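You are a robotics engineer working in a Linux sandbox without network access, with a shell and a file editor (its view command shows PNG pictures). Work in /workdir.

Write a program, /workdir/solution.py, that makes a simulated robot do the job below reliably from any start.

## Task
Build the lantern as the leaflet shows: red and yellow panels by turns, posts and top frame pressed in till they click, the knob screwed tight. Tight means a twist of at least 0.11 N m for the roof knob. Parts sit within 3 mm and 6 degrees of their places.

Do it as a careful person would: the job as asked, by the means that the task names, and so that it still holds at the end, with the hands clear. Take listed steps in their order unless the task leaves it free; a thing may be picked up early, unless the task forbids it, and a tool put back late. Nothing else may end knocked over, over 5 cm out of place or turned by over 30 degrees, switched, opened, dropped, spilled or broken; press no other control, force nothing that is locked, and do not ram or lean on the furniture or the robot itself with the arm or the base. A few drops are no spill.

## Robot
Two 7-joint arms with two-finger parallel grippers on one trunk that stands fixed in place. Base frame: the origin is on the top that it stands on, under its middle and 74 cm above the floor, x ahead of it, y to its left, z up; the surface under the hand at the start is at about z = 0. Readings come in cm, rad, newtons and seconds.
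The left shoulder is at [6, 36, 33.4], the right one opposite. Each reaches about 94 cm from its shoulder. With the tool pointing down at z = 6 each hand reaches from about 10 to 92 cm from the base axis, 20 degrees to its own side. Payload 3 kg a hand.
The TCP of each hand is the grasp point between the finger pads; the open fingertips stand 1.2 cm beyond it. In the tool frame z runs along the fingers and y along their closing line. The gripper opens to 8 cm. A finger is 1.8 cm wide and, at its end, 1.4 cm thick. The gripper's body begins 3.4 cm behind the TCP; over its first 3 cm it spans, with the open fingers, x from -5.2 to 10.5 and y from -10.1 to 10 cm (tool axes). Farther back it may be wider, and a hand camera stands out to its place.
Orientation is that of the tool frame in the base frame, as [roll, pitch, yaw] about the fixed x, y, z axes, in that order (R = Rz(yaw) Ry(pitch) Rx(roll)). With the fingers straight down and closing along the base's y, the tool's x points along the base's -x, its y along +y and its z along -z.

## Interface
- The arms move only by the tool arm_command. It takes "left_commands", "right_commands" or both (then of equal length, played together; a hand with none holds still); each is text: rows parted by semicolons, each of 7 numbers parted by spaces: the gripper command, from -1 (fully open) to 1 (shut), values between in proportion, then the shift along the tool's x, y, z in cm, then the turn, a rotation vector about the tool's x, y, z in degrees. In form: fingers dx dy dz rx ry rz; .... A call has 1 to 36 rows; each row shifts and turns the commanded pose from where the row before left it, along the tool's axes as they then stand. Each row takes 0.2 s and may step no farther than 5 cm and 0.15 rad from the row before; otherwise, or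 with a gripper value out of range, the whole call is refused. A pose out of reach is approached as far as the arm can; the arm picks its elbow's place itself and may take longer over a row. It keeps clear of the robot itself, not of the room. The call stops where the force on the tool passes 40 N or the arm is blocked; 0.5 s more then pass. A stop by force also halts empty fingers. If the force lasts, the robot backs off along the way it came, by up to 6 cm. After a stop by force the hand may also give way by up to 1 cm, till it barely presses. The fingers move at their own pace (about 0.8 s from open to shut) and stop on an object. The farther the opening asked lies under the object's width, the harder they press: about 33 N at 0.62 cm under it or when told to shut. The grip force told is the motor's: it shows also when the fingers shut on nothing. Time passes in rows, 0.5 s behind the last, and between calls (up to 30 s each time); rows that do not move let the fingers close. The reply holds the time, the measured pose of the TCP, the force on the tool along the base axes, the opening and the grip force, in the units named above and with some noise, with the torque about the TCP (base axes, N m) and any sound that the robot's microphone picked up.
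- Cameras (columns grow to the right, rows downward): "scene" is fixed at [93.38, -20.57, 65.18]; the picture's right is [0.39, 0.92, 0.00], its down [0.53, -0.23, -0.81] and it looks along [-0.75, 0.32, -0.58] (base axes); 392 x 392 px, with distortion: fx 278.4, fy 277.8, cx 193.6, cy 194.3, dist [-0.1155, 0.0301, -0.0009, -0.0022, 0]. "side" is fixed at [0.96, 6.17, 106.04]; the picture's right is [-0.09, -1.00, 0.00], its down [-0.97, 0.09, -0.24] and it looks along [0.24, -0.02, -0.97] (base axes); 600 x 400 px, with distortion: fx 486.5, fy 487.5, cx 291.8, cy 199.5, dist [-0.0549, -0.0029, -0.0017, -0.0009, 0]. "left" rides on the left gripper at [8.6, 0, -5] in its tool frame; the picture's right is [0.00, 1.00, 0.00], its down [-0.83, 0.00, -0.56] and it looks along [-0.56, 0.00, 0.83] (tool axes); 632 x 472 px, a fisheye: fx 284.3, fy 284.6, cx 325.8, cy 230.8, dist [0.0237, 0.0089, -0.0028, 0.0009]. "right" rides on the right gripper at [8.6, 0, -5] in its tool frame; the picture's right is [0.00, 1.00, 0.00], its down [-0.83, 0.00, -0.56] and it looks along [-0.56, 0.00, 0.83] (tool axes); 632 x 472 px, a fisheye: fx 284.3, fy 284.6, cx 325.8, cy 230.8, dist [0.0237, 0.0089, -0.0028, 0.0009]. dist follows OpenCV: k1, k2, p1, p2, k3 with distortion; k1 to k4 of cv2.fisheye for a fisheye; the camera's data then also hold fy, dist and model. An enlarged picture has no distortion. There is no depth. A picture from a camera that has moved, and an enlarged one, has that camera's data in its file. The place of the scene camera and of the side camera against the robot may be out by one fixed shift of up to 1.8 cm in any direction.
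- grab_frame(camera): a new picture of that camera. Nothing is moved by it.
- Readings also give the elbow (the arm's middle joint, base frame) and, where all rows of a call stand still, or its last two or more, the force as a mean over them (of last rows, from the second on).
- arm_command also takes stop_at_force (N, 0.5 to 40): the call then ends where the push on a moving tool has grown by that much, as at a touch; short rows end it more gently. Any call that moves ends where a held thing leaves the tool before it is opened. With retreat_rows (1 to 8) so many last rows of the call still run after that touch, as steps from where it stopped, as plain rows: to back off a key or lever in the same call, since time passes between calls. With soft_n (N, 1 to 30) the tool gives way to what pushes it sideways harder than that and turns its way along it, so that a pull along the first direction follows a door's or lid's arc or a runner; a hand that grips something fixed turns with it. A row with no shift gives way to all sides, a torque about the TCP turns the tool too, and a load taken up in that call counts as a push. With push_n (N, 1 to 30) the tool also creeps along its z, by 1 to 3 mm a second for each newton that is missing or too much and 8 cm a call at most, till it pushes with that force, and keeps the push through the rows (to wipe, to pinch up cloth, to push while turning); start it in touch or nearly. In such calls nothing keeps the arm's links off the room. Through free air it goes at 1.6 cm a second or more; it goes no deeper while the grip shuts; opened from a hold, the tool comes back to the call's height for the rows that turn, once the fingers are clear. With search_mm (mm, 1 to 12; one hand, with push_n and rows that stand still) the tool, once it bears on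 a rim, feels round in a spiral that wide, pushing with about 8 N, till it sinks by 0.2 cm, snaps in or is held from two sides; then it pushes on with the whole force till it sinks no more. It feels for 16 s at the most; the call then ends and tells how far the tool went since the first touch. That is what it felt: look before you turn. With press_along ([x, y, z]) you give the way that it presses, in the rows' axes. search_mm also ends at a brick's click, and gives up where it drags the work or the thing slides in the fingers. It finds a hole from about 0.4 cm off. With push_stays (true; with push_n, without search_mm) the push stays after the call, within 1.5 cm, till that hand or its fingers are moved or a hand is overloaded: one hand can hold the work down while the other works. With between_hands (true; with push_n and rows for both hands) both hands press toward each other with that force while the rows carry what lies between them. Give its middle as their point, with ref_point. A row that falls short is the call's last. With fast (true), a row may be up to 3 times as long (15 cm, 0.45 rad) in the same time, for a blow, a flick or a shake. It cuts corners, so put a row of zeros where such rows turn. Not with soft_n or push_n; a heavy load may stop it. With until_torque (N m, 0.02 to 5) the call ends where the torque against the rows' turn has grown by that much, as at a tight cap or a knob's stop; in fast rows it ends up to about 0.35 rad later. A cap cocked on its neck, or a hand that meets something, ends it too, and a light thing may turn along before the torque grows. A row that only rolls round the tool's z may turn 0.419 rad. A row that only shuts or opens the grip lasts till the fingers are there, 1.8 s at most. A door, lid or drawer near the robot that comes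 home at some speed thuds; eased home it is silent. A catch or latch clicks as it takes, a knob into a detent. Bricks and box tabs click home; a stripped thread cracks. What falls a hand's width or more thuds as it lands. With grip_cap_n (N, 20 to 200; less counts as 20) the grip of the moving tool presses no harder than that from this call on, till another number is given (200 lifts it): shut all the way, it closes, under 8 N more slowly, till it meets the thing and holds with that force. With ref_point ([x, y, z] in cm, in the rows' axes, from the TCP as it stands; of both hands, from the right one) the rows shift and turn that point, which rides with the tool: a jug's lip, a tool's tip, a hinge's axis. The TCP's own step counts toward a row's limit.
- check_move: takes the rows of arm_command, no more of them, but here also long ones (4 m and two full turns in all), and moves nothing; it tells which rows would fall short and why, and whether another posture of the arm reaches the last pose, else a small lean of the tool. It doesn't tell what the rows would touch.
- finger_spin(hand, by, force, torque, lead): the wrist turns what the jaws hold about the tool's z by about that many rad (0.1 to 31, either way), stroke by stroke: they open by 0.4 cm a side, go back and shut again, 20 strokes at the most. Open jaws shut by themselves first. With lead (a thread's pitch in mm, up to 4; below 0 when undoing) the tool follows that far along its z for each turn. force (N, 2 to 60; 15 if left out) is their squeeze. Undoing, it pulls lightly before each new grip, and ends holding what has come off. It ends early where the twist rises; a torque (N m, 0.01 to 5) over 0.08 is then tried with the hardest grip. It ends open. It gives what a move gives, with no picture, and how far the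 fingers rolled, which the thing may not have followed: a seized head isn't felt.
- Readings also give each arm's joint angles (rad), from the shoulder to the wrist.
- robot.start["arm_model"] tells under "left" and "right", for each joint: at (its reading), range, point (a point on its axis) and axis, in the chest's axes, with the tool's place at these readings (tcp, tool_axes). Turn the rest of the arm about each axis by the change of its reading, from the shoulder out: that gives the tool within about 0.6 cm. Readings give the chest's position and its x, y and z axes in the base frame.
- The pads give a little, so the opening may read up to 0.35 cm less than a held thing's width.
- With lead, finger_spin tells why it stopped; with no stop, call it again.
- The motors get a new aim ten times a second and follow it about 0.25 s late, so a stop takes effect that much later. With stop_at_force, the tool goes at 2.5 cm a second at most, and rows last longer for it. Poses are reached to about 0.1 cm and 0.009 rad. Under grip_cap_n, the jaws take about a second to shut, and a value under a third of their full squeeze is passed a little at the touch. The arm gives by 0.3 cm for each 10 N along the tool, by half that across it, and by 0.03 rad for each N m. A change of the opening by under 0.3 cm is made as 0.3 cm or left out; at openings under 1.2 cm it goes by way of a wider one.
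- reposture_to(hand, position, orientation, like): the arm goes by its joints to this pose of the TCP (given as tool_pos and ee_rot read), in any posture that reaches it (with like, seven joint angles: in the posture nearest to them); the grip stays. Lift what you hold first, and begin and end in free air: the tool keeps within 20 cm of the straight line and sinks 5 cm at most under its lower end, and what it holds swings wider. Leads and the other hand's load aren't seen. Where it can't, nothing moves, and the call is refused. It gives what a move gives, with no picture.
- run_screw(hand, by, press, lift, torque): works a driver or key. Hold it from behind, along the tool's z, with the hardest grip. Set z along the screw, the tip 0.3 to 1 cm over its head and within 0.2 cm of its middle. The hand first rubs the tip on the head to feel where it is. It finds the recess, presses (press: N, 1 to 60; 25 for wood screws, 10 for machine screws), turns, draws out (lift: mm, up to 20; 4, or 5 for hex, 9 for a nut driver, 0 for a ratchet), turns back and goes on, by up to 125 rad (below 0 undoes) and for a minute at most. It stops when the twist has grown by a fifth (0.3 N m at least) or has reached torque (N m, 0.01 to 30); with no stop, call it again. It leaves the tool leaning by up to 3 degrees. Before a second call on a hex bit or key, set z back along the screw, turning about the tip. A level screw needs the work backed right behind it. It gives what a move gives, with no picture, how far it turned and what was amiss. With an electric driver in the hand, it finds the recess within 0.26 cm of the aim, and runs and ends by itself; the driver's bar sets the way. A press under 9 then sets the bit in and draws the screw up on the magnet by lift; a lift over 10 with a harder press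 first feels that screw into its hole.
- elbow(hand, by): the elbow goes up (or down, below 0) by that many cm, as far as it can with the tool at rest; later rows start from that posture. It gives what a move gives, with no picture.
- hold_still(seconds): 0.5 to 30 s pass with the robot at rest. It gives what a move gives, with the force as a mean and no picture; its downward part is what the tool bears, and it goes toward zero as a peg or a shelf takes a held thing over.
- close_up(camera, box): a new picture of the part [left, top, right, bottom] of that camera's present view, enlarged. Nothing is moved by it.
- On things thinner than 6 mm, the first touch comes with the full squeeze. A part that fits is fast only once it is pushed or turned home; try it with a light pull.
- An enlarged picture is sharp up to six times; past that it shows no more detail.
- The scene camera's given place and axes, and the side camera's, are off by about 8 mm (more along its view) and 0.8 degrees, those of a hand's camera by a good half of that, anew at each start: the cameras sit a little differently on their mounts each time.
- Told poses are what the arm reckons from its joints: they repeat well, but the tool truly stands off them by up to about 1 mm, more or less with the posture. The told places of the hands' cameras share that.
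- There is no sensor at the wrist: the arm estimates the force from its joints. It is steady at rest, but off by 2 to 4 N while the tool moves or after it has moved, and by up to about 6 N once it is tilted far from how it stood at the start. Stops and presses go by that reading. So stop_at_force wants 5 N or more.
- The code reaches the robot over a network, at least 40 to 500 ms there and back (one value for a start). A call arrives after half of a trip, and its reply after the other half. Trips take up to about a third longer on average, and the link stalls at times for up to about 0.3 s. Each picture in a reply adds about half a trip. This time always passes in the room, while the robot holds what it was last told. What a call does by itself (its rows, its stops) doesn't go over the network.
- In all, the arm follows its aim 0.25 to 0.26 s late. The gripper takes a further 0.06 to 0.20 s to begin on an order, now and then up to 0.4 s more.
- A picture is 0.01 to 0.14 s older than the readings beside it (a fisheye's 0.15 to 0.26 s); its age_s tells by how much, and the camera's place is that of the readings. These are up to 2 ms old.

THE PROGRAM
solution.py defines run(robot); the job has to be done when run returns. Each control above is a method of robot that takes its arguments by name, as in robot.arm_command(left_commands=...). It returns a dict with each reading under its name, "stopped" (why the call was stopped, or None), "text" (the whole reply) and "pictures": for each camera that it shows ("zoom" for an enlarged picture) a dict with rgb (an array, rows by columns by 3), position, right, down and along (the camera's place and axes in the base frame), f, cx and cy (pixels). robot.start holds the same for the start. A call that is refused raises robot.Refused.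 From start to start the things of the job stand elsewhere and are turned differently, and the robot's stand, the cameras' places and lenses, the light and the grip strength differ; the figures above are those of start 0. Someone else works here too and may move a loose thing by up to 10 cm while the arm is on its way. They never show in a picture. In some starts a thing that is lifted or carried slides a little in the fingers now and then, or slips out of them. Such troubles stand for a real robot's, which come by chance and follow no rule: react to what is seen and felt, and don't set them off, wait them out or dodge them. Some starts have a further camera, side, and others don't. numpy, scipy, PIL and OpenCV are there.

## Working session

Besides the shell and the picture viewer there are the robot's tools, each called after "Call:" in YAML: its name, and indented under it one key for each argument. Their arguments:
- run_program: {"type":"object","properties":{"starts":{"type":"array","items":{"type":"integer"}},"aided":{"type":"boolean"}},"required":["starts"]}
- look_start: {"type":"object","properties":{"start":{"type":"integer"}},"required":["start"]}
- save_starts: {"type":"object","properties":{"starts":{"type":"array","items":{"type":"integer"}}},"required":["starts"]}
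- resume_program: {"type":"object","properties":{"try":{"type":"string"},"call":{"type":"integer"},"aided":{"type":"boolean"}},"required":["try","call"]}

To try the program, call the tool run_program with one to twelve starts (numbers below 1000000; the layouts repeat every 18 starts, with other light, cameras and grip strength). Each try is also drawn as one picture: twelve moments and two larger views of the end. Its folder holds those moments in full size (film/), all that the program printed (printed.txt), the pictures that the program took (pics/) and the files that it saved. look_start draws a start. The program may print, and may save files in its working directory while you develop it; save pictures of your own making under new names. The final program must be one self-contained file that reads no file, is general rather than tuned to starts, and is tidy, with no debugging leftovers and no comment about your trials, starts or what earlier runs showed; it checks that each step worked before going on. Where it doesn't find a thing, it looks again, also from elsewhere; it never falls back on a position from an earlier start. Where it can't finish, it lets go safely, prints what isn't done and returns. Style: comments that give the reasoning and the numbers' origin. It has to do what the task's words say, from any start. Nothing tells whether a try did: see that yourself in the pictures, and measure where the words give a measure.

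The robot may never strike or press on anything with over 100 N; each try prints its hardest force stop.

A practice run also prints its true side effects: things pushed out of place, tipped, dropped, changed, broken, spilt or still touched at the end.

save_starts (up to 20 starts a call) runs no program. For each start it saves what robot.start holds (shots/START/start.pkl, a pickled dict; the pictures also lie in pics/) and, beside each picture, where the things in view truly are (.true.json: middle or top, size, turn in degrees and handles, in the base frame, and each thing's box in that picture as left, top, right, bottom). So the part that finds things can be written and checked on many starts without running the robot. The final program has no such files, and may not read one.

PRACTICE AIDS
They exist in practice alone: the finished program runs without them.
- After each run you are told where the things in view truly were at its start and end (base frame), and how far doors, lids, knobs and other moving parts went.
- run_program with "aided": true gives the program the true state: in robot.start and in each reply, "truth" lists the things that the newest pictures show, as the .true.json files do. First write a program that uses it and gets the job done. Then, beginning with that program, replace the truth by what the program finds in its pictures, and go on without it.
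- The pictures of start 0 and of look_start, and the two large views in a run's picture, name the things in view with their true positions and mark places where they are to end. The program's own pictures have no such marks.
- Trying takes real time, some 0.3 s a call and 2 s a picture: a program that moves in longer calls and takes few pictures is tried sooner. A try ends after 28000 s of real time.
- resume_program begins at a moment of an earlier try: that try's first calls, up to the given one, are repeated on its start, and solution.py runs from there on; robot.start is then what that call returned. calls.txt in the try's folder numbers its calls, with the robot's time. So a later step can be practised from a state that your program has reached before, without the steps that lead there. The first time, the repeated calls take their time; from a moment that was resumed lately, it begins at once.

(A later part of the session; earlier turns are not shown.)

```bash
cd /workdir; ls; wc -l src/*; cat src/5_arm*
```

```text
dev
pics
runs
shots
solution.py
src
src_bak1
src_bak2
src_bak3
src_bak4
src_bak5
src_bak6
start0
view
    37 src/0_dev.txt
   121 src/1_geometry.py
   257 src/2_vision.py
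   292 src/3_kinds.py
   321 src/4_finding.py
   287 src/5_arm.py
   447 src/6_planner.py
   617 src/7_job.py
  2379 total

# ------------------------------------------------------------------------------------------------
# The hand's shape, and the arms
# ------------------------------------------------------------------------------------------------

OPEN = 8.0
SHOULDER_HEIGHT = 33.4
# The robot's fixed parts: the two arm pedestals with their shoulders, and the mast with its foot
# and bracket.
PEDESTALS = np.vstack([balls(lattice([6], [-36, 36], np.arange(3, 36, 4)), 8.0), balls(lattice([1], [-36, 36], [3, 8]), 8.0),
                       balls(lattice([6], [-36, 36], [SHOULDER_HEIGHT - 2]), 12.1)])
MAST = np.vstack([balls(lattice([0], [0], [2, 3]), 5.6), balls(lattice([0], [0], [7]), 3.5),
                  balls(lattice(np.arange(-9, 3, 1.5), [-1.5, 1.5], [10]), 2.0),
                  balls(np.linspace([-2.4, 0, 12], [-9.3, 1.3, 60], 25), 3.0)])


def downward(yaw, pitch=0.0):
    """Fingers down and camera toward -x, then pitched so that the camera rises, then yawed."""
    return turn("z", yaw) @ turn("y", 180 + pitch)


def hand_boxes(width):
    """The hand as boxes in the tool frame: rows of middle and half size."""
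    inner = width / 2
    spans = [(-1.7, 1.7, -10.2, 10.2, -5.0, -3.4), (-2.3, 2.3, -10.2, 10.2, -10.3, -5.0),      # palm
             (-5.2, -2.3, -1.7, 1.7, -8.5, -4.5), (2.3, 7.5, -1.5, 1.5, -10.3, -6.5),          # bracket
             (7.5, 11.0, -1.5, 1.5, -8.5, -4.4), (-4.4, 4.4, -4.4, 4.4, -18.0, -10.3)]         # camera, flange
    for near, far, low, high in ((0.0, 1.4, -0.9, 1.2), (0.1, 2.0, -2.0, -0.9), (0.3, 2.6, -3.4, -2.0)):
        spans += [(-0.9, 0.9, inner + near, inner + far, low, high),
                  (-0.9, 0.9, -inner - far, -inner - near, low, high)]
    spans = np.array(spans, np.float32)
    return (spans[:, ::2] + spans[:, 1::2]) / 2, (spans[:, 1::2] - spans[:, ::2]) / 2


def finger_spheres(width):
    return np.array([[x, side * (width / 2 + out), z, 0.7] for side in (-1, 1) for x in (-0.35, 0.35)
                     for out, z in ((0.7, 0.6), (0.7, -0.3), (1.2, -1.2), (1.7, -2.1), (1.9, -3.0))])


def hand_gaps(tools, width, spheres):
    """For each tool pose the least distance from the hand to the spheres; at most 10."""
    gaps = np.full(len(tools), 10.0)
    for k in range(0, len(tools), 50):
        batch = tools[k:k + 50]
        near = spheres[(length(spheres[:, None, :3] - batch[:, :3, 3]).min(1) < 22 + spheres[:, 3])]
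        if len(near):
            local = apply(inverse(batch), near[:, :3]).astype(np.float32)
            for middle, half in zip(*hand_boxes(width)):
                outside = np.maximum(np.abs(local - middle) - half, 0)
                gaps[k:k + 50] = np.minimum(gaps[k:k + 50], (np.sqrt(np.einsum("ijk,ijk->ij", outside, outside))
                                                             - near[:, 3]).min(1))
    return gaps


def pedestal_room(tools):
    """How much nearer to its pedestals the robot would let the hand come. check_move shows that it
    keeps the palm 14.5 cm from their axes, and the camera 12.7 cm."""
    points = apply(tools, np.array([[0, -6, -5.1], [0, 0, -5.1], [0, 6, -5.1], [8.6, 0, -7.1]]))
    distances = np.hypot(points[..., 0] - 6, np.abs(points[..., 1]) - 36)
    return (np.where(points[..., 2] < 50, distances, 30) - [14.5, 14.5, 14.5, 12.7]).min(1)


def lowest(tools, width):
    """The height of the hand's lowest point."""
    middles, halves = hand_boxes(width)
    return (apply(tools, middles)[..., 2] - np.abs(tools[:, 2, :3]) @ halves.T).min(1)


def sphere_gap(these, those):
    if not len(these) or not len(those):
        return np.inf
    return (cdist(these[:, :3], those[:, :3]) - these[:, 3:] - those[:, 3]).min()


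def raised(pose, height):
    return shift(0, 0, height) @ pose


def backed(tool, distance):
    """The tool pose drawn back, halfway between straight up and along its fingers."""
    return shift(*distance * unit(UP - tool[:3, 2])) @ tool


def rows_through(poses, fingers):
    """The command rows that lead through the poses."""
    steps = [step_between(np.eye(4), inverse(a) @ b) for a, b in zip(poses, poses[1:])]
    return [" ".join(f"{v:.4f}" for v in (fingers, *step[:3], *np.degrees(step[3:]))) for step in steps]


class Link:
    """The line to the robot. It keeps the newest readings and counts the clicks heard."""

    def __init__(self, robot):
        self.robot, self.readings, self.clicks = robot, dict(robot.start), 0

    def call(self, control, **arguments):
        reply = getattr(self.robot, control)(**arguments)
        self.readings.update(reply)
        self.count = getattr(self, "count", 0) + 1  #DEV
        if control != "check_move" and (reply["stopped"] or "heard" in reply["text"] or "reach" in reply["text"]): note("   !", self.count, control, [r[:110] for r in reply["text"].splitlines() if r.startswith(("stopped", "heard")) or "reach" in r])  #DEV
        self.clicks += any(row.startswith("heard") and ("snap" in row or "click" in row)
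                           for row in reply["text"].splitlines())
        return reply


class Arm:
    # Ranges (rad) of the joints that limit this job: shoulder lift, elbow, wrist pitch and roll.
    LIFT, ELBOW, PITCH, ROLL = 1.728, (0.105, 3.037), (-0.576, 3.124), (-3.648, 2.077)

    def __init__(self, link, name):
        self.link, self.name = link, name
        self.side = 1 if name == "left" else -1
        self.shoulder = np.array([6.0, 36.0 * self.side, SHOULDER_HEIGHT])
        self.fingers = -1.0
        self.way_back = []      # the poses by which it came into a tight place, last first
        self.mount, self.table = np.zeros(6), None
        self.lens = View(link.robot.start["pictures"][name], self.mount)
        self.camera = inverse(self.pose) @ self.lens.told

    def reading(self, name):
        return np.array(self.link.readings[f"{self.name}_{name}"], float)

    @property
    def pose(self):
        pose = shift(*self.reading("tool_pos"))
        pose[:3, :3] = Rotation.from_euler("xyz", self.reading("ee_rot")).as_matrix()
        return pose

    @property
    def width(self):
        return float(self.reading("gripper_width"))

    @property
    def shut(self):
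        return self.fingers == 1

    # ---- kinematics; the link lengths are those of robot.start["arm_model"]

    @property
    def spheres(self):
        """The arm as it stands, from the shoulder to the palm."""
        flange = self.pose @ shift(0, 0, -20.7)
        wrist = flange @ turn("z", self.side * np.degrees(self.reading("joint angles")[6])) @ shift(8.8)
        bones = [self.shoulder, self.reading("elbow"), wrist[:3, 3], flange[:3, 3], apply(self.pose, -12 * UP[None])[0]]
        palm = apply(self.pose, np.vstack([lattice([0], [-8, -4, 0, 4, 8], [-6.5]), [[9, 0, -6.5], [0, 0, -2]]]))
        return np.vstack([balls(np.linspace(a, b, 6), 6.0) for a, b in zip(bones, bones[1:])] + [balls(palm, 3.0)])

    def postures(self, tools):
        """The easiest posture for each tool pose: its strain (infinite if there is none), the
        wrist's roll, and points along the wrist and forearm. With the roll given, the other joints
        follow in closed form, so all rolls are tried."""
        rolls = np.linspace(*self.ROLL, 67)[1:-1]
        wrists = tools[:, None] @ np.array([shift(0, 0, -20.7) @ turn("z", self.side * np.degrees(roll)) @ shift(8.8)
                                            for roll in rolls])
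        axes, centres = wrists[..., :3, :3], wrists[..., :3, 3]
        x, y, z = np.einsum("nkij,nki->jnk", axes, self.shoulder - centres)
        upper, fore = np.hypot(8.25, 31.6), np.hypot(8.25, 38.4)
        with np.errstate(invalid="ignore"):
            elbow = (np.arctan(8.25 / 31.6) + np.arctan(8.25 / 38.4)
                     + np.arccos((x * x + y * y + z * z - upper ** 2 - fore ** 2) / (2 * upper * fore)))
            out = 8.25 * (1 - np.cos(elbow)) + 31.6 * np.sin(elbow)
            back = -8.25 * np.sin(elbow) - 31.6 * np.cos(elbow) - 38.4
            twist = -np.arcsin(y / out)
        pitch = (np.arctan2(out * np.cos(twist), back) - np.arctan2(x, z) + 1.5) % (2 * np.pi) - 1.5
        across = 8.25 * np.cos(twist)
        local = np.stack([across * np.cos(pitch) + 38.4 * np.sin(pitch), -8.25 * np.sin(twist),
                          across * np.sin(pitch) - 38.4 * np.cos(pitch)], -1)
        elbows = centres + np.einsum("nkij,nkj->nki", axes, local)
        rise = (elbows[..., 2] - SHOULDER_HEIGHT) / upper
        spare = np.minimum.reduce([self.ELBOW[1] - elbow, elbow - 0.6, pitch - self.PITCH[0], self.PITCH[1] - pitch,
                                   np.broadcast_to(np.minimum(rolls - self.ROLL[0], self.ROLL[1] - rolls), x.shape),
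                                   rise + 0.1])
        strain = 3 * np.clip(1 - spare / 0.4, 0, 1) ** 2 + 0.4 * twist ** 2 + 0.6 * (1 - rise)
        strain = np.where(spare > 0, strain, np.inf)
        best = np.arange(len(tools)), np.argmin(strain, 1)
        wrist, flange = centres[best], apply(tools, -20.7 * UP[None])[:, 0]
        links = [flange, (flange + wrist) / 2] + [wrist + part * (elbows[best] - wrist) for part in (0, 0.15, 0.3, 0.5)]
        return strain[best], rolls[best[1]], np.nan_to_num(np.stack(links, 1))

    def attitude(self, pose, roll):
        """The pose as position, lean and yaw. The yaw counts on past a half turn as the wrist's roll
        does, so that going straight between two attitudes never crosses the roll's end stop."""
        axis = np.cross(-UP, pose[:3, 2])
        lean = unit(axis) * np.radians(angle_between(-UP, pose[:3, 2]))
        yaw = heading(Rotation.from_rotvec(-lean).apply(-pose[:3, 0]))
        expected = heading(pose[:3, 3] - self.shoulder) + self.side * np.degrees(roll)
        return np.r_[pose[:3, 3], lean, expected + wrapped(yaw - expected)]

    def swing(self, start, goal, roll=None):
        """Poses from start to goal, turning the way round that the wrist allows."""
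        rolls = self.postures(np.array([start, goal]))[1]
        first, last = self.attitude(start, rolls[0] if roll is None else roll), self.attitude(goal, rolls[1])
        steps = 1 + int(max(abs(last[6] - first[6]) / 40, np.degrees(length(last[3:6] - first[3:6])) / 25))
        return [nudged(downward(key[6]), key[:6]) for key in np.linspace(first, last, steps + 1)[1:]]

    # ---- moving

    def reaches(self, path):
        """Asks the robot, whose own reckoning of its joints and its body has the last word."""
        try:
            rows = ";".join(rows_through([self.pose, *path], self.fingers))
            return "fall short" not in self.link.call("check_move", **{f"{self.name}_commands": rows})["text"]
        except self.link.robot.Refused:
            return False

    def follow(self, path, **options):
        """Goes through the poses; returns why it ended early, or None. The rows start from the
        measured pose, so each move also takes out the error that the one before left."""
        rows = rows_through(subdivided([self.pose, *path], 4.5, 7.5), self.fingers)
        for k in range(0, len(rows), 36):
            reply = self.link.call("arm_command", **{f"{self.name}_commands": ";".join(rows[k:k + 36])}, **options)
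            if reply["stopped"] or "out of reach" in reply["text"]:
                return reply["stopped"] or "out of reach"
        return None

    def roll_room(self):
        """How far the wrist can still roll clockwise, in degrees, keeping 40 from its end stop."""
        roll = self.reading("joint angles")[6]
        return np.degrees(roll - self.ROLL[0] if self.side > 0 else self.ROLL[1] - roll) - 40

    def roll(self, degrees):
        """A pure roll may take rows three times as long as other turns."""
        count = 1 + int(abs(degrees) / 22)
        rows = [f"{self.fingers:.4f} 0 0 0 0 0 {degrees / count:.4f}"] * count
        self.link.call("arm_command", **{f"{self.name}_commands": ";".join(rows)})

    def is_at(self, pose):
        error = step_between(self.pose, pose)
        return length(error[:3]) < 1.5 and length(error[3:]) < 0.1

    def settle(self, pose, within=0.035):
        """Joint friction leaves a move up to 0.1 cm aside. That repeats when the hand comes down
        the same way again, so it can be taken out, and stays out as the hand goes on down."""
        for _ in range(4):
            error = step_between(self.pose, pose)
            note("    settle", error)  #DEV
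            if length(error[:2]) < within and length(error[3:]) < 0.006:
                break
            self.follow([raised(pose, 1.0), pose])

    @property
    def twisted(self):
        """Passing near its own shoulder, the arm swings its elbow out sideways and leaves it there."""
        return abs(self.reading("joint angles")[2]) > 0.6

    def reposture(self, pose):
        """Goes to the pose by the joints, ending with the elbow up. The hand has to be high in free air."""
        facing = -self.side * np.radians(heading(pose[:3, 3] - self.shoulder))
        like = [facing, 0.0, 0.0, 2.3, 0.0, 1.0, self.postures(pose[None])[1][0]]
        try:
            self.link.call("reposture_to", hand=self.name, position=[float(v) for v in pose[:3, 3]],
                           orientation=[float(v) for v in Rotation.from_matrix(pose[:3, :3]).as_euler("xyz")],
                           like=[float(v) for v in like])
        except self.link.robot.Refused as refusal:
            print(f"The {self.name} arm keeps its posture: {refusal}")

    def rest(self):
        """A picture is up to 0.26 s older than its readings, so the arm must have come to rest."""
        self.link.call("hold_still", seconds=0.5)

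    def set_width(self, width):
        self.fingers = 1 - width / 4
        self.follow([self.pose])

    # ---- looking

    def picture(self, reply, name, blockers):
        view = View(reply["pictures"][name], self.mount)
        self.link.pictures = getattr(self.link, "pictures", 0) + 1; view.number, view.truth, view.tool = self.link.pictures, reply.get("truth"), self.pose  #DEV
        view.blockers = np.vstack([moved_balls(self.pose, finger_spheres(self.width)), blockers])
        view.palm = (self.pose @ turn("y", -68))[:3, 0]     # it begins 70 degrees from the fingers' direction
        return view

    def glance(self, blockers=NO_BALLS):
        return self.picture(self.link.call("grab_frame", camera=self.name), self.name, blockers)

    def zoom(self, points, blockers=NO_BALLS):
        """An enlarged picture that holds the points. It shows at most 50 px to the cm, as the
        models are true only to about 0.03 cm, and at most the sixfold size (a box of 105 px)."""
        local = apply(inverse(self.pose @ self.camera @ nudged(np.eye(4), self.mount)), points)
        pixels, size = self.lens.pixels(local), np.array(self.lens.rgb.shape[1::-1])
        low, high = np.clip(pixels.min(0), 0, size), np.clip(pixels.max(0), 0, size)
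        finest = size[0] / 2 * self.lens.picture["f"] / length(local.mean(0)) / 50
        half = np.clip(max((high - low).max() / 2 + 15, finest), 53, 190)
        middle = np.clip((low + high) / 2, half, size - half)
        box = [int(v) for v in (*(middle - half), *(middle + half))]
        return self.picture(self.link.call("close_up", camera=self.name, box=box), "zoom", blockers)
```

```bash
cd /workdir; cat src/6_planner*
```

```text
# ------------------------------------------------------------------------------------------------
# Choosing arms, grips and routes
# ------------------------------------------------------------------------------------------------

class Unfinished(Exception):
    """The job can't go on."""


class Setback(Exception):
    """A step went wrong, and is to be tried again after a new look."""


# One way to move a part: the arm, the tool's pose at the pick, the part's pose in the tool frame,
# the part's width and the jaws' opening, the part's pose at the goal, and its seat on the base
# (None if it is only set down).
Way = namedtuple("Way", "arm tool hold width opening goal seat")

LOOK_DISTANCE = 7.0     # a part is measured from this far before its grip
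FINGER_ROOM = 0.6       # beside the part, for each open finger
CRUISE = 26.0           # at this height a held post passes over the standing ones, and the fingers over the knob


def in_the_open(pose):
    """Whether the hand is clear of the pedestals however it turns."""
    return pose[0, 3] > 28 or abs(pose[1, 3]) > 62


def crowding(gap, least, ample):
    """A cost that is 0 with an ample gap, rises to 3 at the least allowed, and is infinite below."""
    return np.where(gap < least, np.inf, 3 * np.clip((ample - gap) / (ample - least), 0, 1) ** 2)


def squared(pose):
    """A lying round part's pose, spun about its own axis till its y is level."""
    if abs(pose[2, 2]) > 0.9:
        return pose
    level = unit(np.cross(UP, pose[:3, 2]))
    out = pose.copy()
    out[:3, :2] = np.c_[np.cross(level, pose[:3, 2]), level]
    return out


class Planner:
    def __init__(self, arms, table):
        self.arms, self.table = arms, table
        self.busy = set(arms)       # the arms that aren't parked

    def obstacles(self, *without):
        """Things that have been seen only from afar may stand 0.5 cm off."""
        return np.vstack([MAST, self.table.racks] + [thing.spheres + [0, 0, 0, 0.5 * (not thing.known)]
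                                                     for thing in self.table.things if thing not in without])

    def costs(self, arm, tools, width, obstacles):
        """How awkward each tool pose is; infinite where it can't be taken."""
        costs = np.full(len(tools), np.inf)
        keep = np.flatnonzero((tools[:, 2, 2] < 0.1)
                              & (lowest(tools, width) > self.table.floor(tools[:, :3, 3]) - 0.03))
        if not len(keep):
            return costs
        strain, _, links = arm.postures(tools[keep])
        # The robot keeps its wrists about 18 cm from its pedestals' axes.
        clear = cdist(links[:, :3].reshape(-1, 3), PEDESTALS[:, :3]).reshape(len(keep), -1).min(1)
        strain += 3 * np.clip((23 - clear) / 6, 0, 1.6) ** 2
        strain += crowding(pedestal_room(tools[keep]), -0.2, 2.5) + crowding(hand_gaps(tools[keep], width, PEDESTALS), 0.3, 1.5)
        strain += 0.04 * np.maximum(0, length(tools[keep, :2, 3] - arm.shoulder[:2]) - 45)
        keep, links, strain = (values[np.isfinite(strain)] for values in (keep, links, strain))
        if not len(keep):
            return costs
        tall = obstacles[obstacles[:, 2] > 4]
        room = (cdist(links.reshape(-1, 3), tall[:, :3]) - tall[:, 3]).min(1).reshape(len(keep), -1)
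        room = np.minimum(room, links[..., 2] - 1.5).min(1) - 6.0       # the links' radius
        lean = np.arccos(np.clip(-tools[keep, 2, 2], -1, 1))
        costs[keep] = (strain + 1.0 * lean ** 2 + 1.0 * lean + crowding(room, 0.0, 5.0)
                       + crowding(hand_gaps(tools[keep], width, obstacles), 0.15, 1.3))
        return costs

    # ---- routes. A load is a (thing, way) pair, or None for an empty hand.

    def room_along(self, poses, load):
        """The least gap on a path for the hand and for its load."""
        poses = subdivided(poses, 3, 10)
        thing, way = load or (None, None)
        obstacles = np.vstack([self.obstacles(thing), PEDESTALS])
        gaps = [hand_gaps(poses, way.width if load else OPEN, obstacles).min(), pedestal_room(poses).min() + 2]
        if load:
            gaps += [sphere_gap(moved_balls(pose @ way.hold, thing.kind.spheres), obstacles) for pose in poses]
        return min(gaps)

    def ways_out(self, arm, pose, height, load=None):
        """Paths from the pose up and out into the open, where the hand is free to turn; the
        roomiest first. Beside a pedestal the hand may have to rise only a little, or to back off
        along its fingers, so as to pass under the shoulder."""
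        paths = []
        for rise, back in ((height, 0), (11, 0), (3, 9), (7, 0), (3, 4), (0, 4), (0, 0))[:5 if load else 7]:
            lifted = raised(pose, np.clip(height - pose[2, 3], 0, rise))
            clear = lifted @ shift(0, 0, -back)
            x, y, z = clear[:3, 3]
            outside = clear.copy()
            outside[:3, 3] = np.clip(x, 32, 52), arm.side * np.clip(arm.side * y, -18, 66), max(z, height)
            paths.append([lifted, clear, outside] if back else [lifted, outside])
            if in_the_open(pose) or height < CRUISE:
                return paths
        rooms = np.array([min(3.0, self.room_along(path, load)) for path in paths])
        return [paths[k] for k in np.argsort(-rooms, kind="stable")[:4] if rooms[k] > min(0.8, rooms.max() - 0.1)]

    def routes(self, arm, start, goal, load=None):
        """Yields routes at the least height that keeps clear of everything on the way across."""
        roll = arm.reading("joint angles")[6] if np.allclose(start, arm.pose) else None

        def through(out, back):
            return [*out, *arm.swing(out[-1], back[-1], roll), *back[-2::-1], goal]

        if load:
            # It is carried low where there is room, so that it doesn't fall far if it slips out.
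            thing, way = load
            hang = max(end[2, 3] - apply(end @ way.hold, thing.kind.spheres[:, :3])[:, 2].min() for end in (start, goal))
            for height in (height for height in (hang + 6.5, hang + 11.5) if height < CRUISE):
                path = through(*(self.ways_out(arm, end, height, load)[0] for end in (start, goal)))
                if self.room_along(path[:-1], load) > 1.5 and np.isfinite(
                        self.costs(arm, subdivided(path[:-1], 6, 20), way.width, self.obstacles(thing))).all():
                    yield path
                    break
        for height in (CRUISE, 32, 40):
            outs, backs = (self.ways_out(arm, end, height, load) for end in (start, goal))
            if self.room_along([outs[0][-1], *arm.swing(outs[0][-1], backs[0][-1], roll)], load) > 2.0:
                break
        for out, back in itertools.islice(itertools.product(outs, backs), 8):
            yield through(out, back)

    def route(self, arm, goal, load=None):
        """The first route from where the arm stands that the robot confirms, or None."""
        return next((path for path in self.routes(arm, arm.pose, goal, load) if arm.reaches(path)), None)

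    def withdraw(self, arm, height=CRUISE, load=None):
        """Takes the hand up into the open; if no other way is free, then back the way it came."""
        outs = self.ways_out(arm, arm.pose, height, load)
        out = next((out for out in outs if arm.reaches(out)), None)
        if out is None and arm.way_back and length(arm.way_back[0][:3, 3] - arm.pose[:3, 3]) < 10:
            out = arm.way_back
        arm.follow(out or outs[0])

    def untwist(self, arm, load=None):
        """Brings a wandered elbow back up. That swings the hand, so it is done high over the table."""
        self.withdraw(arm, 40, load)
        if arm.pose[2, 3] > 37:
            pose = arm.pose if load else downward(heading(arm.pose[:3, 3] - arm.shoulder))
            pose[:3, 3] = 42, arm.pose[1, 3], 40
            arm.reposture(pose)
        note("UNTWIST", arm.name, describe(arm.pose), arm.reading("joint angles"))  #DEV

    def park(self, arm):
        """Swings the arm out to its own side, where it leaves the whole table to the other."""
        place = shift(14, 76 * arm.side, 38) @ downward(80 * arm.side)
        self.withdraw(arm, 38)
        if arm.pose[2, 3] > 35:
            arm.reposture(place)
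        if not arm.is_at(place):
            self.travel(arm, place)
        self.busy.remove(arm)

    def use(self, arm):
        """Parks the other arm, and draws this one out of a tight place. Arms with a load stay."""
        for other in self.arms:
            if other is not arm and other in self.busy and not other.shut:
                self.park(other)
        if arm in self.busy and not arm.shut:
            if not in_the_open(arm.pose):
                self.withdraw(arm)
            if arm.twisted:
                note("twisted", arm.reading("joint angles"))  #DEV
                self.untwist(arm)

    def travel(self, arm, goal, load=None):
        path = self.route(arm, goal, load)
        stopped = arm.follow(path) if path else "out of reach"
        if stopped == "out of reach":
            note("REPOSTURE", arm.link.readings["text"][:200])  #DEV
            self.untwist(arm, load)
            path = self.route(arm, goal, load)
            stopped = arm.follow(path) if path else stopped
        note("travel", arm.name, describe(goal), step_between(arm.pose, goal), stopped, "via z%.0f" % max(p[2, 3] for p in path or [goal]))  #DEV
        if stopped or not arm.is_at(goal):
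            raise Setback(f"the {arm.name} arm didn't get through")
        outside = [k for k, pose in enumerate(path) if in_the_open(pose)]
        arm.way_back = [] if in_the_open(goal) else path[max(outside, default=0):][::-1]

    def go(self, arm, goal):
        self.use(arm)
        self.busy.add(arm)
        self.travel(arm, goal)

    def aside(self, arm, tool, step, held=None):
        """The tool pose moved by the level part of the step or by its opposite, whichever is easier."""
        sides = np.array([shift(*way * length(step) * unit(step * [1, 1, 0])) @ tool for way in (-1, 1)])
        costs = self.costs(arm, sides, OPEN, self.obstacles(held))
        return sides[np.argmin(np.minimum(costs, 50) + 0.02 * length(sides[:, :3, 3] - arm.shoulder))]

    def overlooking(self, arm, tool, rise):
        """A leaning hand's camera looks past what lies under it. So that hand rises, to lift its
        load over the posts, and stands back till the lantern is well within its picture."""
        for back in range(0, 21, 3):
            pose = shift(*(rise * (back > 0) * UP - back * unit(tool[:3, 2] * [1, 1, 0]))) @ tool
            x, _, z = (inverse(pose) @ self.table.lantern.pose)[:3, 3] - arm.camera[:3, 3]
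            if tool[2, 2] < -0.9 or 3 < np.degrees(np.arctan2(-x, z)) < 55:
                break
        return pose

    def first_reachable(self, options):
        """Goes to the cheapest of (cost, arm, tool pose) that the robot can reach; returns the arm."""
        for cost, arm, tool in sorted(options, key=lambda option: option[0])[:12]:
            self.use(arm)
            if np.isfinite(cost) and self.route(arm, tool):
                self.go(arm, tool)
                return arm
        raise Setback("no place to look from")

    def go_and_see(self, thing, earlier=(), holder=None):
        """Brings a hand camera to where it sees the thing freely, from another side than the earlier
        views, and returns its arm. If one arm holds the thing, the other looks from its own side."""
        sight = unit(np.array([-0.35, 0.0, 1.0]))       # in the tool frame; it passes the fingers
        near = (24 if holder else 16) + np.ptp(thing.spheres[:, :3], axis=0).max()
        tools = np.array([downward(yaw, pitch) for yaw in range(0, 360, 30) for pitch in (-15, 0, 20, 45, 65)] * 2)
        distances = np.repeat([near, near + 10], len(tools) // 2)
        eyes = thing.middle - distances[:, None] * (tools[:, :3, :3] @ sight)
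        tools[:, :3, 3] = eyes - tools[:, :3, :3] @ self.arms[0].camera[:3, 3]
        obstacles = np.vstack([self.obstacles(), holder.spheres if holder else NO_BALLS])
        blockers = np.vstack([self.obstacles(thing), PEDESTALS, holder.spheres if holder else NO_BALLS])
        blockers = blockers[length(blockers[:, :3] - thing.middle) < near + 20]
        costs = 12 * np.array([hidden(eye, thing.spheres[:, :3], blockers).mean() for eye in eyes])
        costs += 0.1 * (distances - near) + 10 * (1 - thing.kind.facing(thing.pose, eyes))
        costs += crowding(hand_gaps(tools, OPEN, obstacles), 2.5, 5.0)
        for view in earlier:
            costs += [0.15 * max(0, 40 - angle_between(eye - thing.middle, view.eye - thing.middle)) for eye in eyes]
        if holder:
            costs[holder.side * (thing.middle[1] - tools[:, 1, 3]) < 12] = np.inf
        options = []
        for arm in (arm for arm in self.arms if arm is not holder):
            total = costs + self.costs(arm, tools, OPEN, obstacles) + (arm not in self.busy)
            options += [(cost, arm, tool) for cost, tool in zip(total, tools)]
        return self.first_reachable(options)

    # ---- grips and goals

    def picks(self, thing, *without):
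        """Ways to take the thing, with their costs; they have no goal yet."""
        kind, obstacles = thing.kind, self.obstacles(thing, *without)
        if isinstance(kind, Panel) and abs(thing.pose[2, 1]) > 0.9:
            # A flat panel is only 0.3 cm thick, so the fingertips may touch what it lies on.
            obstacles[obstacles[:, 2] + obstacles[:, 3] < thing.middle[2] + 0.4, 3] -= 0.45
        pose, fallen = thing.pose if kind.period else squared(thing.pose), thing.pose[2, 2] < 0.9
        # A light part that lies free turns into line as the jaws close, so they may come askew.
        slews = (0, -15, 15, -30, 30) if kind in (KNOB, POST) and abs(pose[2, 2]) < 0.3 else (0,)
        # What lies on another thing may leave the fingertips only 0.3 cm to go past its middle.
        depths = (np.inf, 0.3) if fallen and kind.small else (np.inf,)
        found = []
        for grip, slew, depth in itertools.product(kind.grips + (kind.spare_grips if fallen else []), slews, depths):
            opening = min(OPEN, max(1.4, grip.width + 2 * FINGER_ROOM + 0.06 * abs(slew)))
            turned = shift(*thing.middle) @ turn("z", slew) @ shift(*-thing.middle) @ pose
            spun = np.array([turned @ turn("z", spin) @ grip.frame for spin in grip.spins])
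            tilts = np.array([downward(0, tilt) for tilt in range(-180, 180, 10 if in_the_open(pose) else 5)])
            tools = (spun @ tilts[:, None]).reshape(-1, 4, 4)
            # A low part is taken as deep as the top under it lets the fingertips go; a flat one
            # with the fingertips on that top.
            floor = self.table.floor(tools[:, :3, 3])
            floor += 0.15 * (tools[:, 2, 3] > floor + 0.4)
            if tools[0, 2, 3] - depth < floor[0] + 0.2 and np.isfinite(depth):
                continue
            lift = np.maximum(0, np.maximum(floor, tools[:, 2, 3] - depth) - lowest(tools, opening))
            tools[:, 2, 3] += lift
            slant = np.abs(tools[:, 2, 1])
            fits = np.flatnonzero((lift < 1.4) & (slant < (0.75 if kind.period else 0.35)) & (tools[:, 2, 2] < 0.1))
            fits = fits[hand_gaps(tools[fits], opening, thing.spheres) > 0.1]
            if not len(fits):
                continue
            gaps = [hand_gaps(np.array([backed(tool, distance) for tool in tools[fits]]), opening, obstacles)
                    for distance in (2.0, 4.5, LOOK_DISTANCE)]
            on_the_way = crowding(np.min(gaps, axis=0), 0.15, 0.6)
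            for arm in self.arms:
                costs = np.full(len(tools), np.inf)
                costs[fits] = self.costs(arm, tools[fits], opening, obstacles) + on_the_way
                costs += grip.cost + 5 * lift + 5 * slant + abs(slew) / 12 + 0.3 * (arm not in self.busy)
                for row in np.arange(len(tools)).reshape(len(tilts), -1):
                    found += [(costs[k], Way(arm, tools[k], inverse(tools[k]) @ turned, grip.width, opening, None, None))
                              for k in row[np.argsort(costs[row])[:4]] if np.isfinite(costs[k])]
        return found

    def goals(self, thing, seats):
        """Where the thing may go: groups of (cost, pose, seat), the cheapest first in each.
        Setting it down for a new grip costs extra."""
        kind, extra = thing.kind, 6.0 + 6 * thing.set_down
        spots = self.free_spots(thing) if kind.small else []
        upright = self.stand_goals(thing) if kind in self.table.stands else self.upright_goals(thing, spots)
        # A panel is laid down again only once it can then be stood up.
        lying = [] if seats and self.at_rack_end(thing) else self.lying_goals(thing, spots)
        groups = [[(extra + cost, pose, None) for cost, pose in sorted(group, key=lambda goal: goal[0])]
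                  for group in (upright, lying)]
        return [group for group in ([(0.0, self.table.lantern.pose @ seat, seat) for seat in seats], *groups) if group]

    def at_rack_end(self, thing):
        """A panel that lies flat is stood up by a hand that leans far, and that has room only at
        the rack's far end. Returns what stands there, if the thing is such a panel."""
        if isinstance(thing.kind, Panel) and not self.table.racked(thing):
            end = max(self.table.stands[thing.kind], key=lambda stand: stand[0, 3])
            return next((other for other in self.table.things if self.table.racked(other)
                         and length(other.pose[:3, 3] - end[:3, 3]) < 1.2), None)
        return None

    def stand_goals(self, thing):
        """The rack's free places. Those farthest from the robot leave the most grips open."""
        stands, others = sorted(self.table.stands[thing.kind], key=lambda stand: -stand[0, 3]), self.table.spheres()
        if self.table.racked(thing) and any(other.pose[2, 2] < 0.9 for other in self.table.of(RED) + self.table.of(YELLOW)):
            del stands[0]       # kept for the fallen panel
        free = [stand for stand in stands if sphere_gap(moved_balls(stand, thing.kind.spheres), others) > 0.3]
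        return [(0.7 * k, stand) for k, stand in enumerate(free)]

    def upright_goals(self, thing, spots):
        """Standing it on a free spot is of use if it doesn't stand now, or stands elsewhere. The
        knob rights itself from 20 degrees, as it would tip only from 33."""
        leans = [(0, 0)] + [(lean, yaw) for lean in (10, 20) for yaw in ALL_ROUND if thing.kind is KNOB]
        return [(lean / 10, shift(*spot) @ shift(0, 0, 0.86 * np.sin(np.radians(lean))) @ turn("z", yaw) @ turn("y", lean))
                for spot in spots if thing.pose[2, 2] < 0.9 or length((spot - thing.middle)[:2]) > 10
                for lean, yaw in leans]

    def lying_goals(self, thing, spots):
        """What is upside down has to lie first; anything else is laid down only as a last resort.
        It is laid so that a hand that leans over its top end by 45 degrees can take it up again."""
        kind, rise = thing.kind, thing.pose[2, 2]
        if rise > 0.9 and kind not in self.table.stands:
            return []
        poses = [shift(*spot) @ turn("z", yaw) @ kind.centred(rest)
                 for spot in spots for yaw in range(0, 360, 30) for rest in kind.rests[1:]]
        poses = [pose for pose in poses if length(pose[:3, 3] - thing.pose[:3, 3]) > 4 or pose[:3, 2] @ thing.pose[:3, 2] < 0.7]
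        if not poses:
            return []
        tools = np.array([shift(*(pose @ kind.grips[0].frame)[:2, 3], max(pose[2, 3], self.table.floor(pose[None, :3, 3])[0] + 1.6))
                          @ downward(heading(pose[:3, 2]), 45) for pose in poses])
        obstacles, rack = self.obstacles(thing), self.table.stands.get(kind)
        costs = np.min([self.costs(arm, tools, 5.6, obstacles) for arm in self.arms
                        if not rack or arm.side * rack[0][1, 3] > 0], axis=0)       # the one that reaches the rack
        costs += 4 if rise < -0.5 else 10 + 8 * max(rise, 0)
        return [(cost, pose) for cost, pose in zip(costs, poses)
                if np.isfinite(cost) and sphere_gap(moved_balls(pose, kind.spheres), obstacles) > 1]

    def free_spots(self, thing):
        """The roomiest flat spot before each arm and between the two, not so near to an arm that
        its elbow would have to fold."""
        spots = self.table.spots((16, 47), (-54, 55), 3)
        spots = spots[length(np.abs(spots[:, :2]) - self.arms[0].shoulder[:2]) > 30]
        obstacles = self.obstacles(thing)
        room = cdist(spots[:, :2], obstacles[:, :2]) - obstacles[:, 3]
        merit = np.minimum(room.min(1), 7) + 0.3 * np.minimum(room[:, obstacles[:, 2] > 3].min(1), 20)
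        merit -= 0.05 * length(np.abs(spots[:, :2]) - (40, 25))
        best = [np.argmax(np.where(np.abs(spots[:, 1] - y) <= 18, merit, -np.inf)) for y in (-36, 0, 36)]
        return [spots[k] for k in best if room[k].min() > 4]

    def places(self, thing, way, goals):
        """The way completed by each of the best goals of a group, with their costs."""
        kind, options = thing.kind, []
        spins = np.array([turn("z", spin) for spin in range(0, 360, kind.period or 15)])
        for cost, pose, seat in goals:
            # The jaws have to open level, or one of them would shove the part.
            slant = np.abs((pose @ spins @ inverse(way.hold))[:, 2, 1])
            level = slant < min(0.2, slant.min() + 0.03)
            options += [(cost, pose @ spin, None if seat is None else seat @ spin) for spin in spins[level]]
        if not options:
            return []
        poses = np.array([pose for _, pose, _ in options])
        tools = poses @ inverse(way.hold)
        # The fingertips have to stay above the top. A part that is laid down may fall the last bit.
        lift = np.maximum(0, 0.1 + self.table.floor(tools[:, :3, 3]) - lowest(tools, way.width))
        poses[:, 2, 3] += lift
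        costs = self.costs(way.arm, poses @ inverse(way.hold), max(1.4, way.width + 2 * FINGER_ROOM), self.obstacles(thing))
        costs += [cost for cost, _, _ in options] + np.where(lift > 1.1 * (poses[:, 2, 2] < 0.5), np.inf, 3 * lift)
        if kind is KNOB and options[0][2] is not None:
            costs[tools[:, 2, 2] > -0.996] = np.inf       # it is screwed on by turning about the tool's axis
        return [(costs[k], way._replace(goal=poses[k], seat=options[k][2]))
                for k in np.argsort(costs)[:4] if np.isfinite(costs[k])]

    def approach(self, way):
        """A path to the way's pick that the robot confirms, or None."""
        self.use(way.arm)
        paths = (path + [way.tool] for path in self.routes(way.arm, way.arm.pose, backed(way.tool, LOOK_DISTANCE)))
        return next((path for path in paths if way.arm.reaches(path)), None)

    def delivers(self, thing, way, approach):
        """Whether the robot can go on from the end of the approach to the way's goal."""
        paths = self.routes(way.arm, approach[-1], way.goal @ inverse(way.hold), (thing, way))
        return any(way.arm.reaches(approach + path) for path in paths)

    def choose(self, thing, seats):
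        """The cheapest way to move the thing that the robot confirms, or None. Goals are worked out
        only for the picks that come to the front of the queue."""
        groups, order = self.goals(thing, seats), itertools.count()
        queue = [(cost + goals[0][0], next(order), 0, way, goals) for cost, way in self.picks(thing) for goals in groups]
        heapq.heapify(queue)
        refused = []        # tool poses that the robot can't reach; those like them are put off
        while queue and len(refused) < 40:
            cost, _, delay, way, goals = heapq.heappop(queue)
            arm, ends = way.arm, [way.tool] + ([] if way.goal is None else [way.goal @ inverse(way.hold)])
            apart = [length(step_between(end, pose) * [0.1, 0.1, 0.1, 1, 1, 1])
                     for other, pose in refused + 3 * thing.failed if other is arm for end in ends]
            doubt = 0.7 * sum(gap < 0.45 for gap in apart)
            if min(apart, default=1) < 1e-6:
                continue
            if doubt > delay:
                heapq.heappush(queue, (cost + doubt - delay, next(order), doubt, way, goals))
            elif way.goal is None:
                for extra, whole in self.places(thing, way, goals):
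                    heapq.heappush(queue, (cost - goals[0][0] + extra, next(order), delay, whole, None))
            else:
                approach = self.approach(way)
                if approach and self.delivers(thing, way, approach):
                    note("WAY", round(cost, 1), arm.name, describe(way.tool), "->", describe(ends[1]), way.seat is not None, way.width)  #DEV
                    return way
                note(" way?", round(cost, 1), arm.name, describe(way.tool), "->", describe(ends[1]), bool(approach), arm.link.readings["text"][:170])  #DEV
                refused.append((arm, ends[bool(approach)]))
        return None

    def in_the_way(self, thing):
        """A small part that has to move before the thing can, or None."""
        others = [other for other in self.table.things if other is not thing and other.kind.small]
        if self.at_rack_end(thing):
            return self.at_rack_end(thing)
        options = []
        for cost, way in sorted(self.picks(thing, *others), key=lambda option: option[0])[:80]:
            path = np.array([backed(way.tool, distance) for distance in (0, 3.5, LOOK_DISTANCE)])
            blocking = [other for other in others if hand_gaps(path, way.opening, other.spheres).min() < 0.7]
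            if blocking:
                options.append((cost + 5 * len(blocking), way, blocking))
        for _, way, blocking in sorted(options, key=lambda option: option[0])[:20]:
            if self.approach(way):
                return min(blocking, key=lambda other: length(other.middle - thing.middle))
        return None

    def still_fits(self, thing, way):
        """Whether the hand has room at the goal with the hold as it has turned out."""
        tool = way.goal @ inverse(way.hold)
        return np.isfinite(self.costs(way.arm, tool[None], way.width + 0.4, self.obstacles(thing))[0])

    def choose_again(self, thing, way, seats):
        """A new goal for a thing that has shifted in the fingers."""
        options = [option for goals in self.goals(thing, seats) for option in self.places(thing, way, goals)]
        for _, whole in sorted(options, key=lambda option: option[0]):
            if self.delivers(thing, whole, [way.arm.pose]):
                return whole
        return None
```

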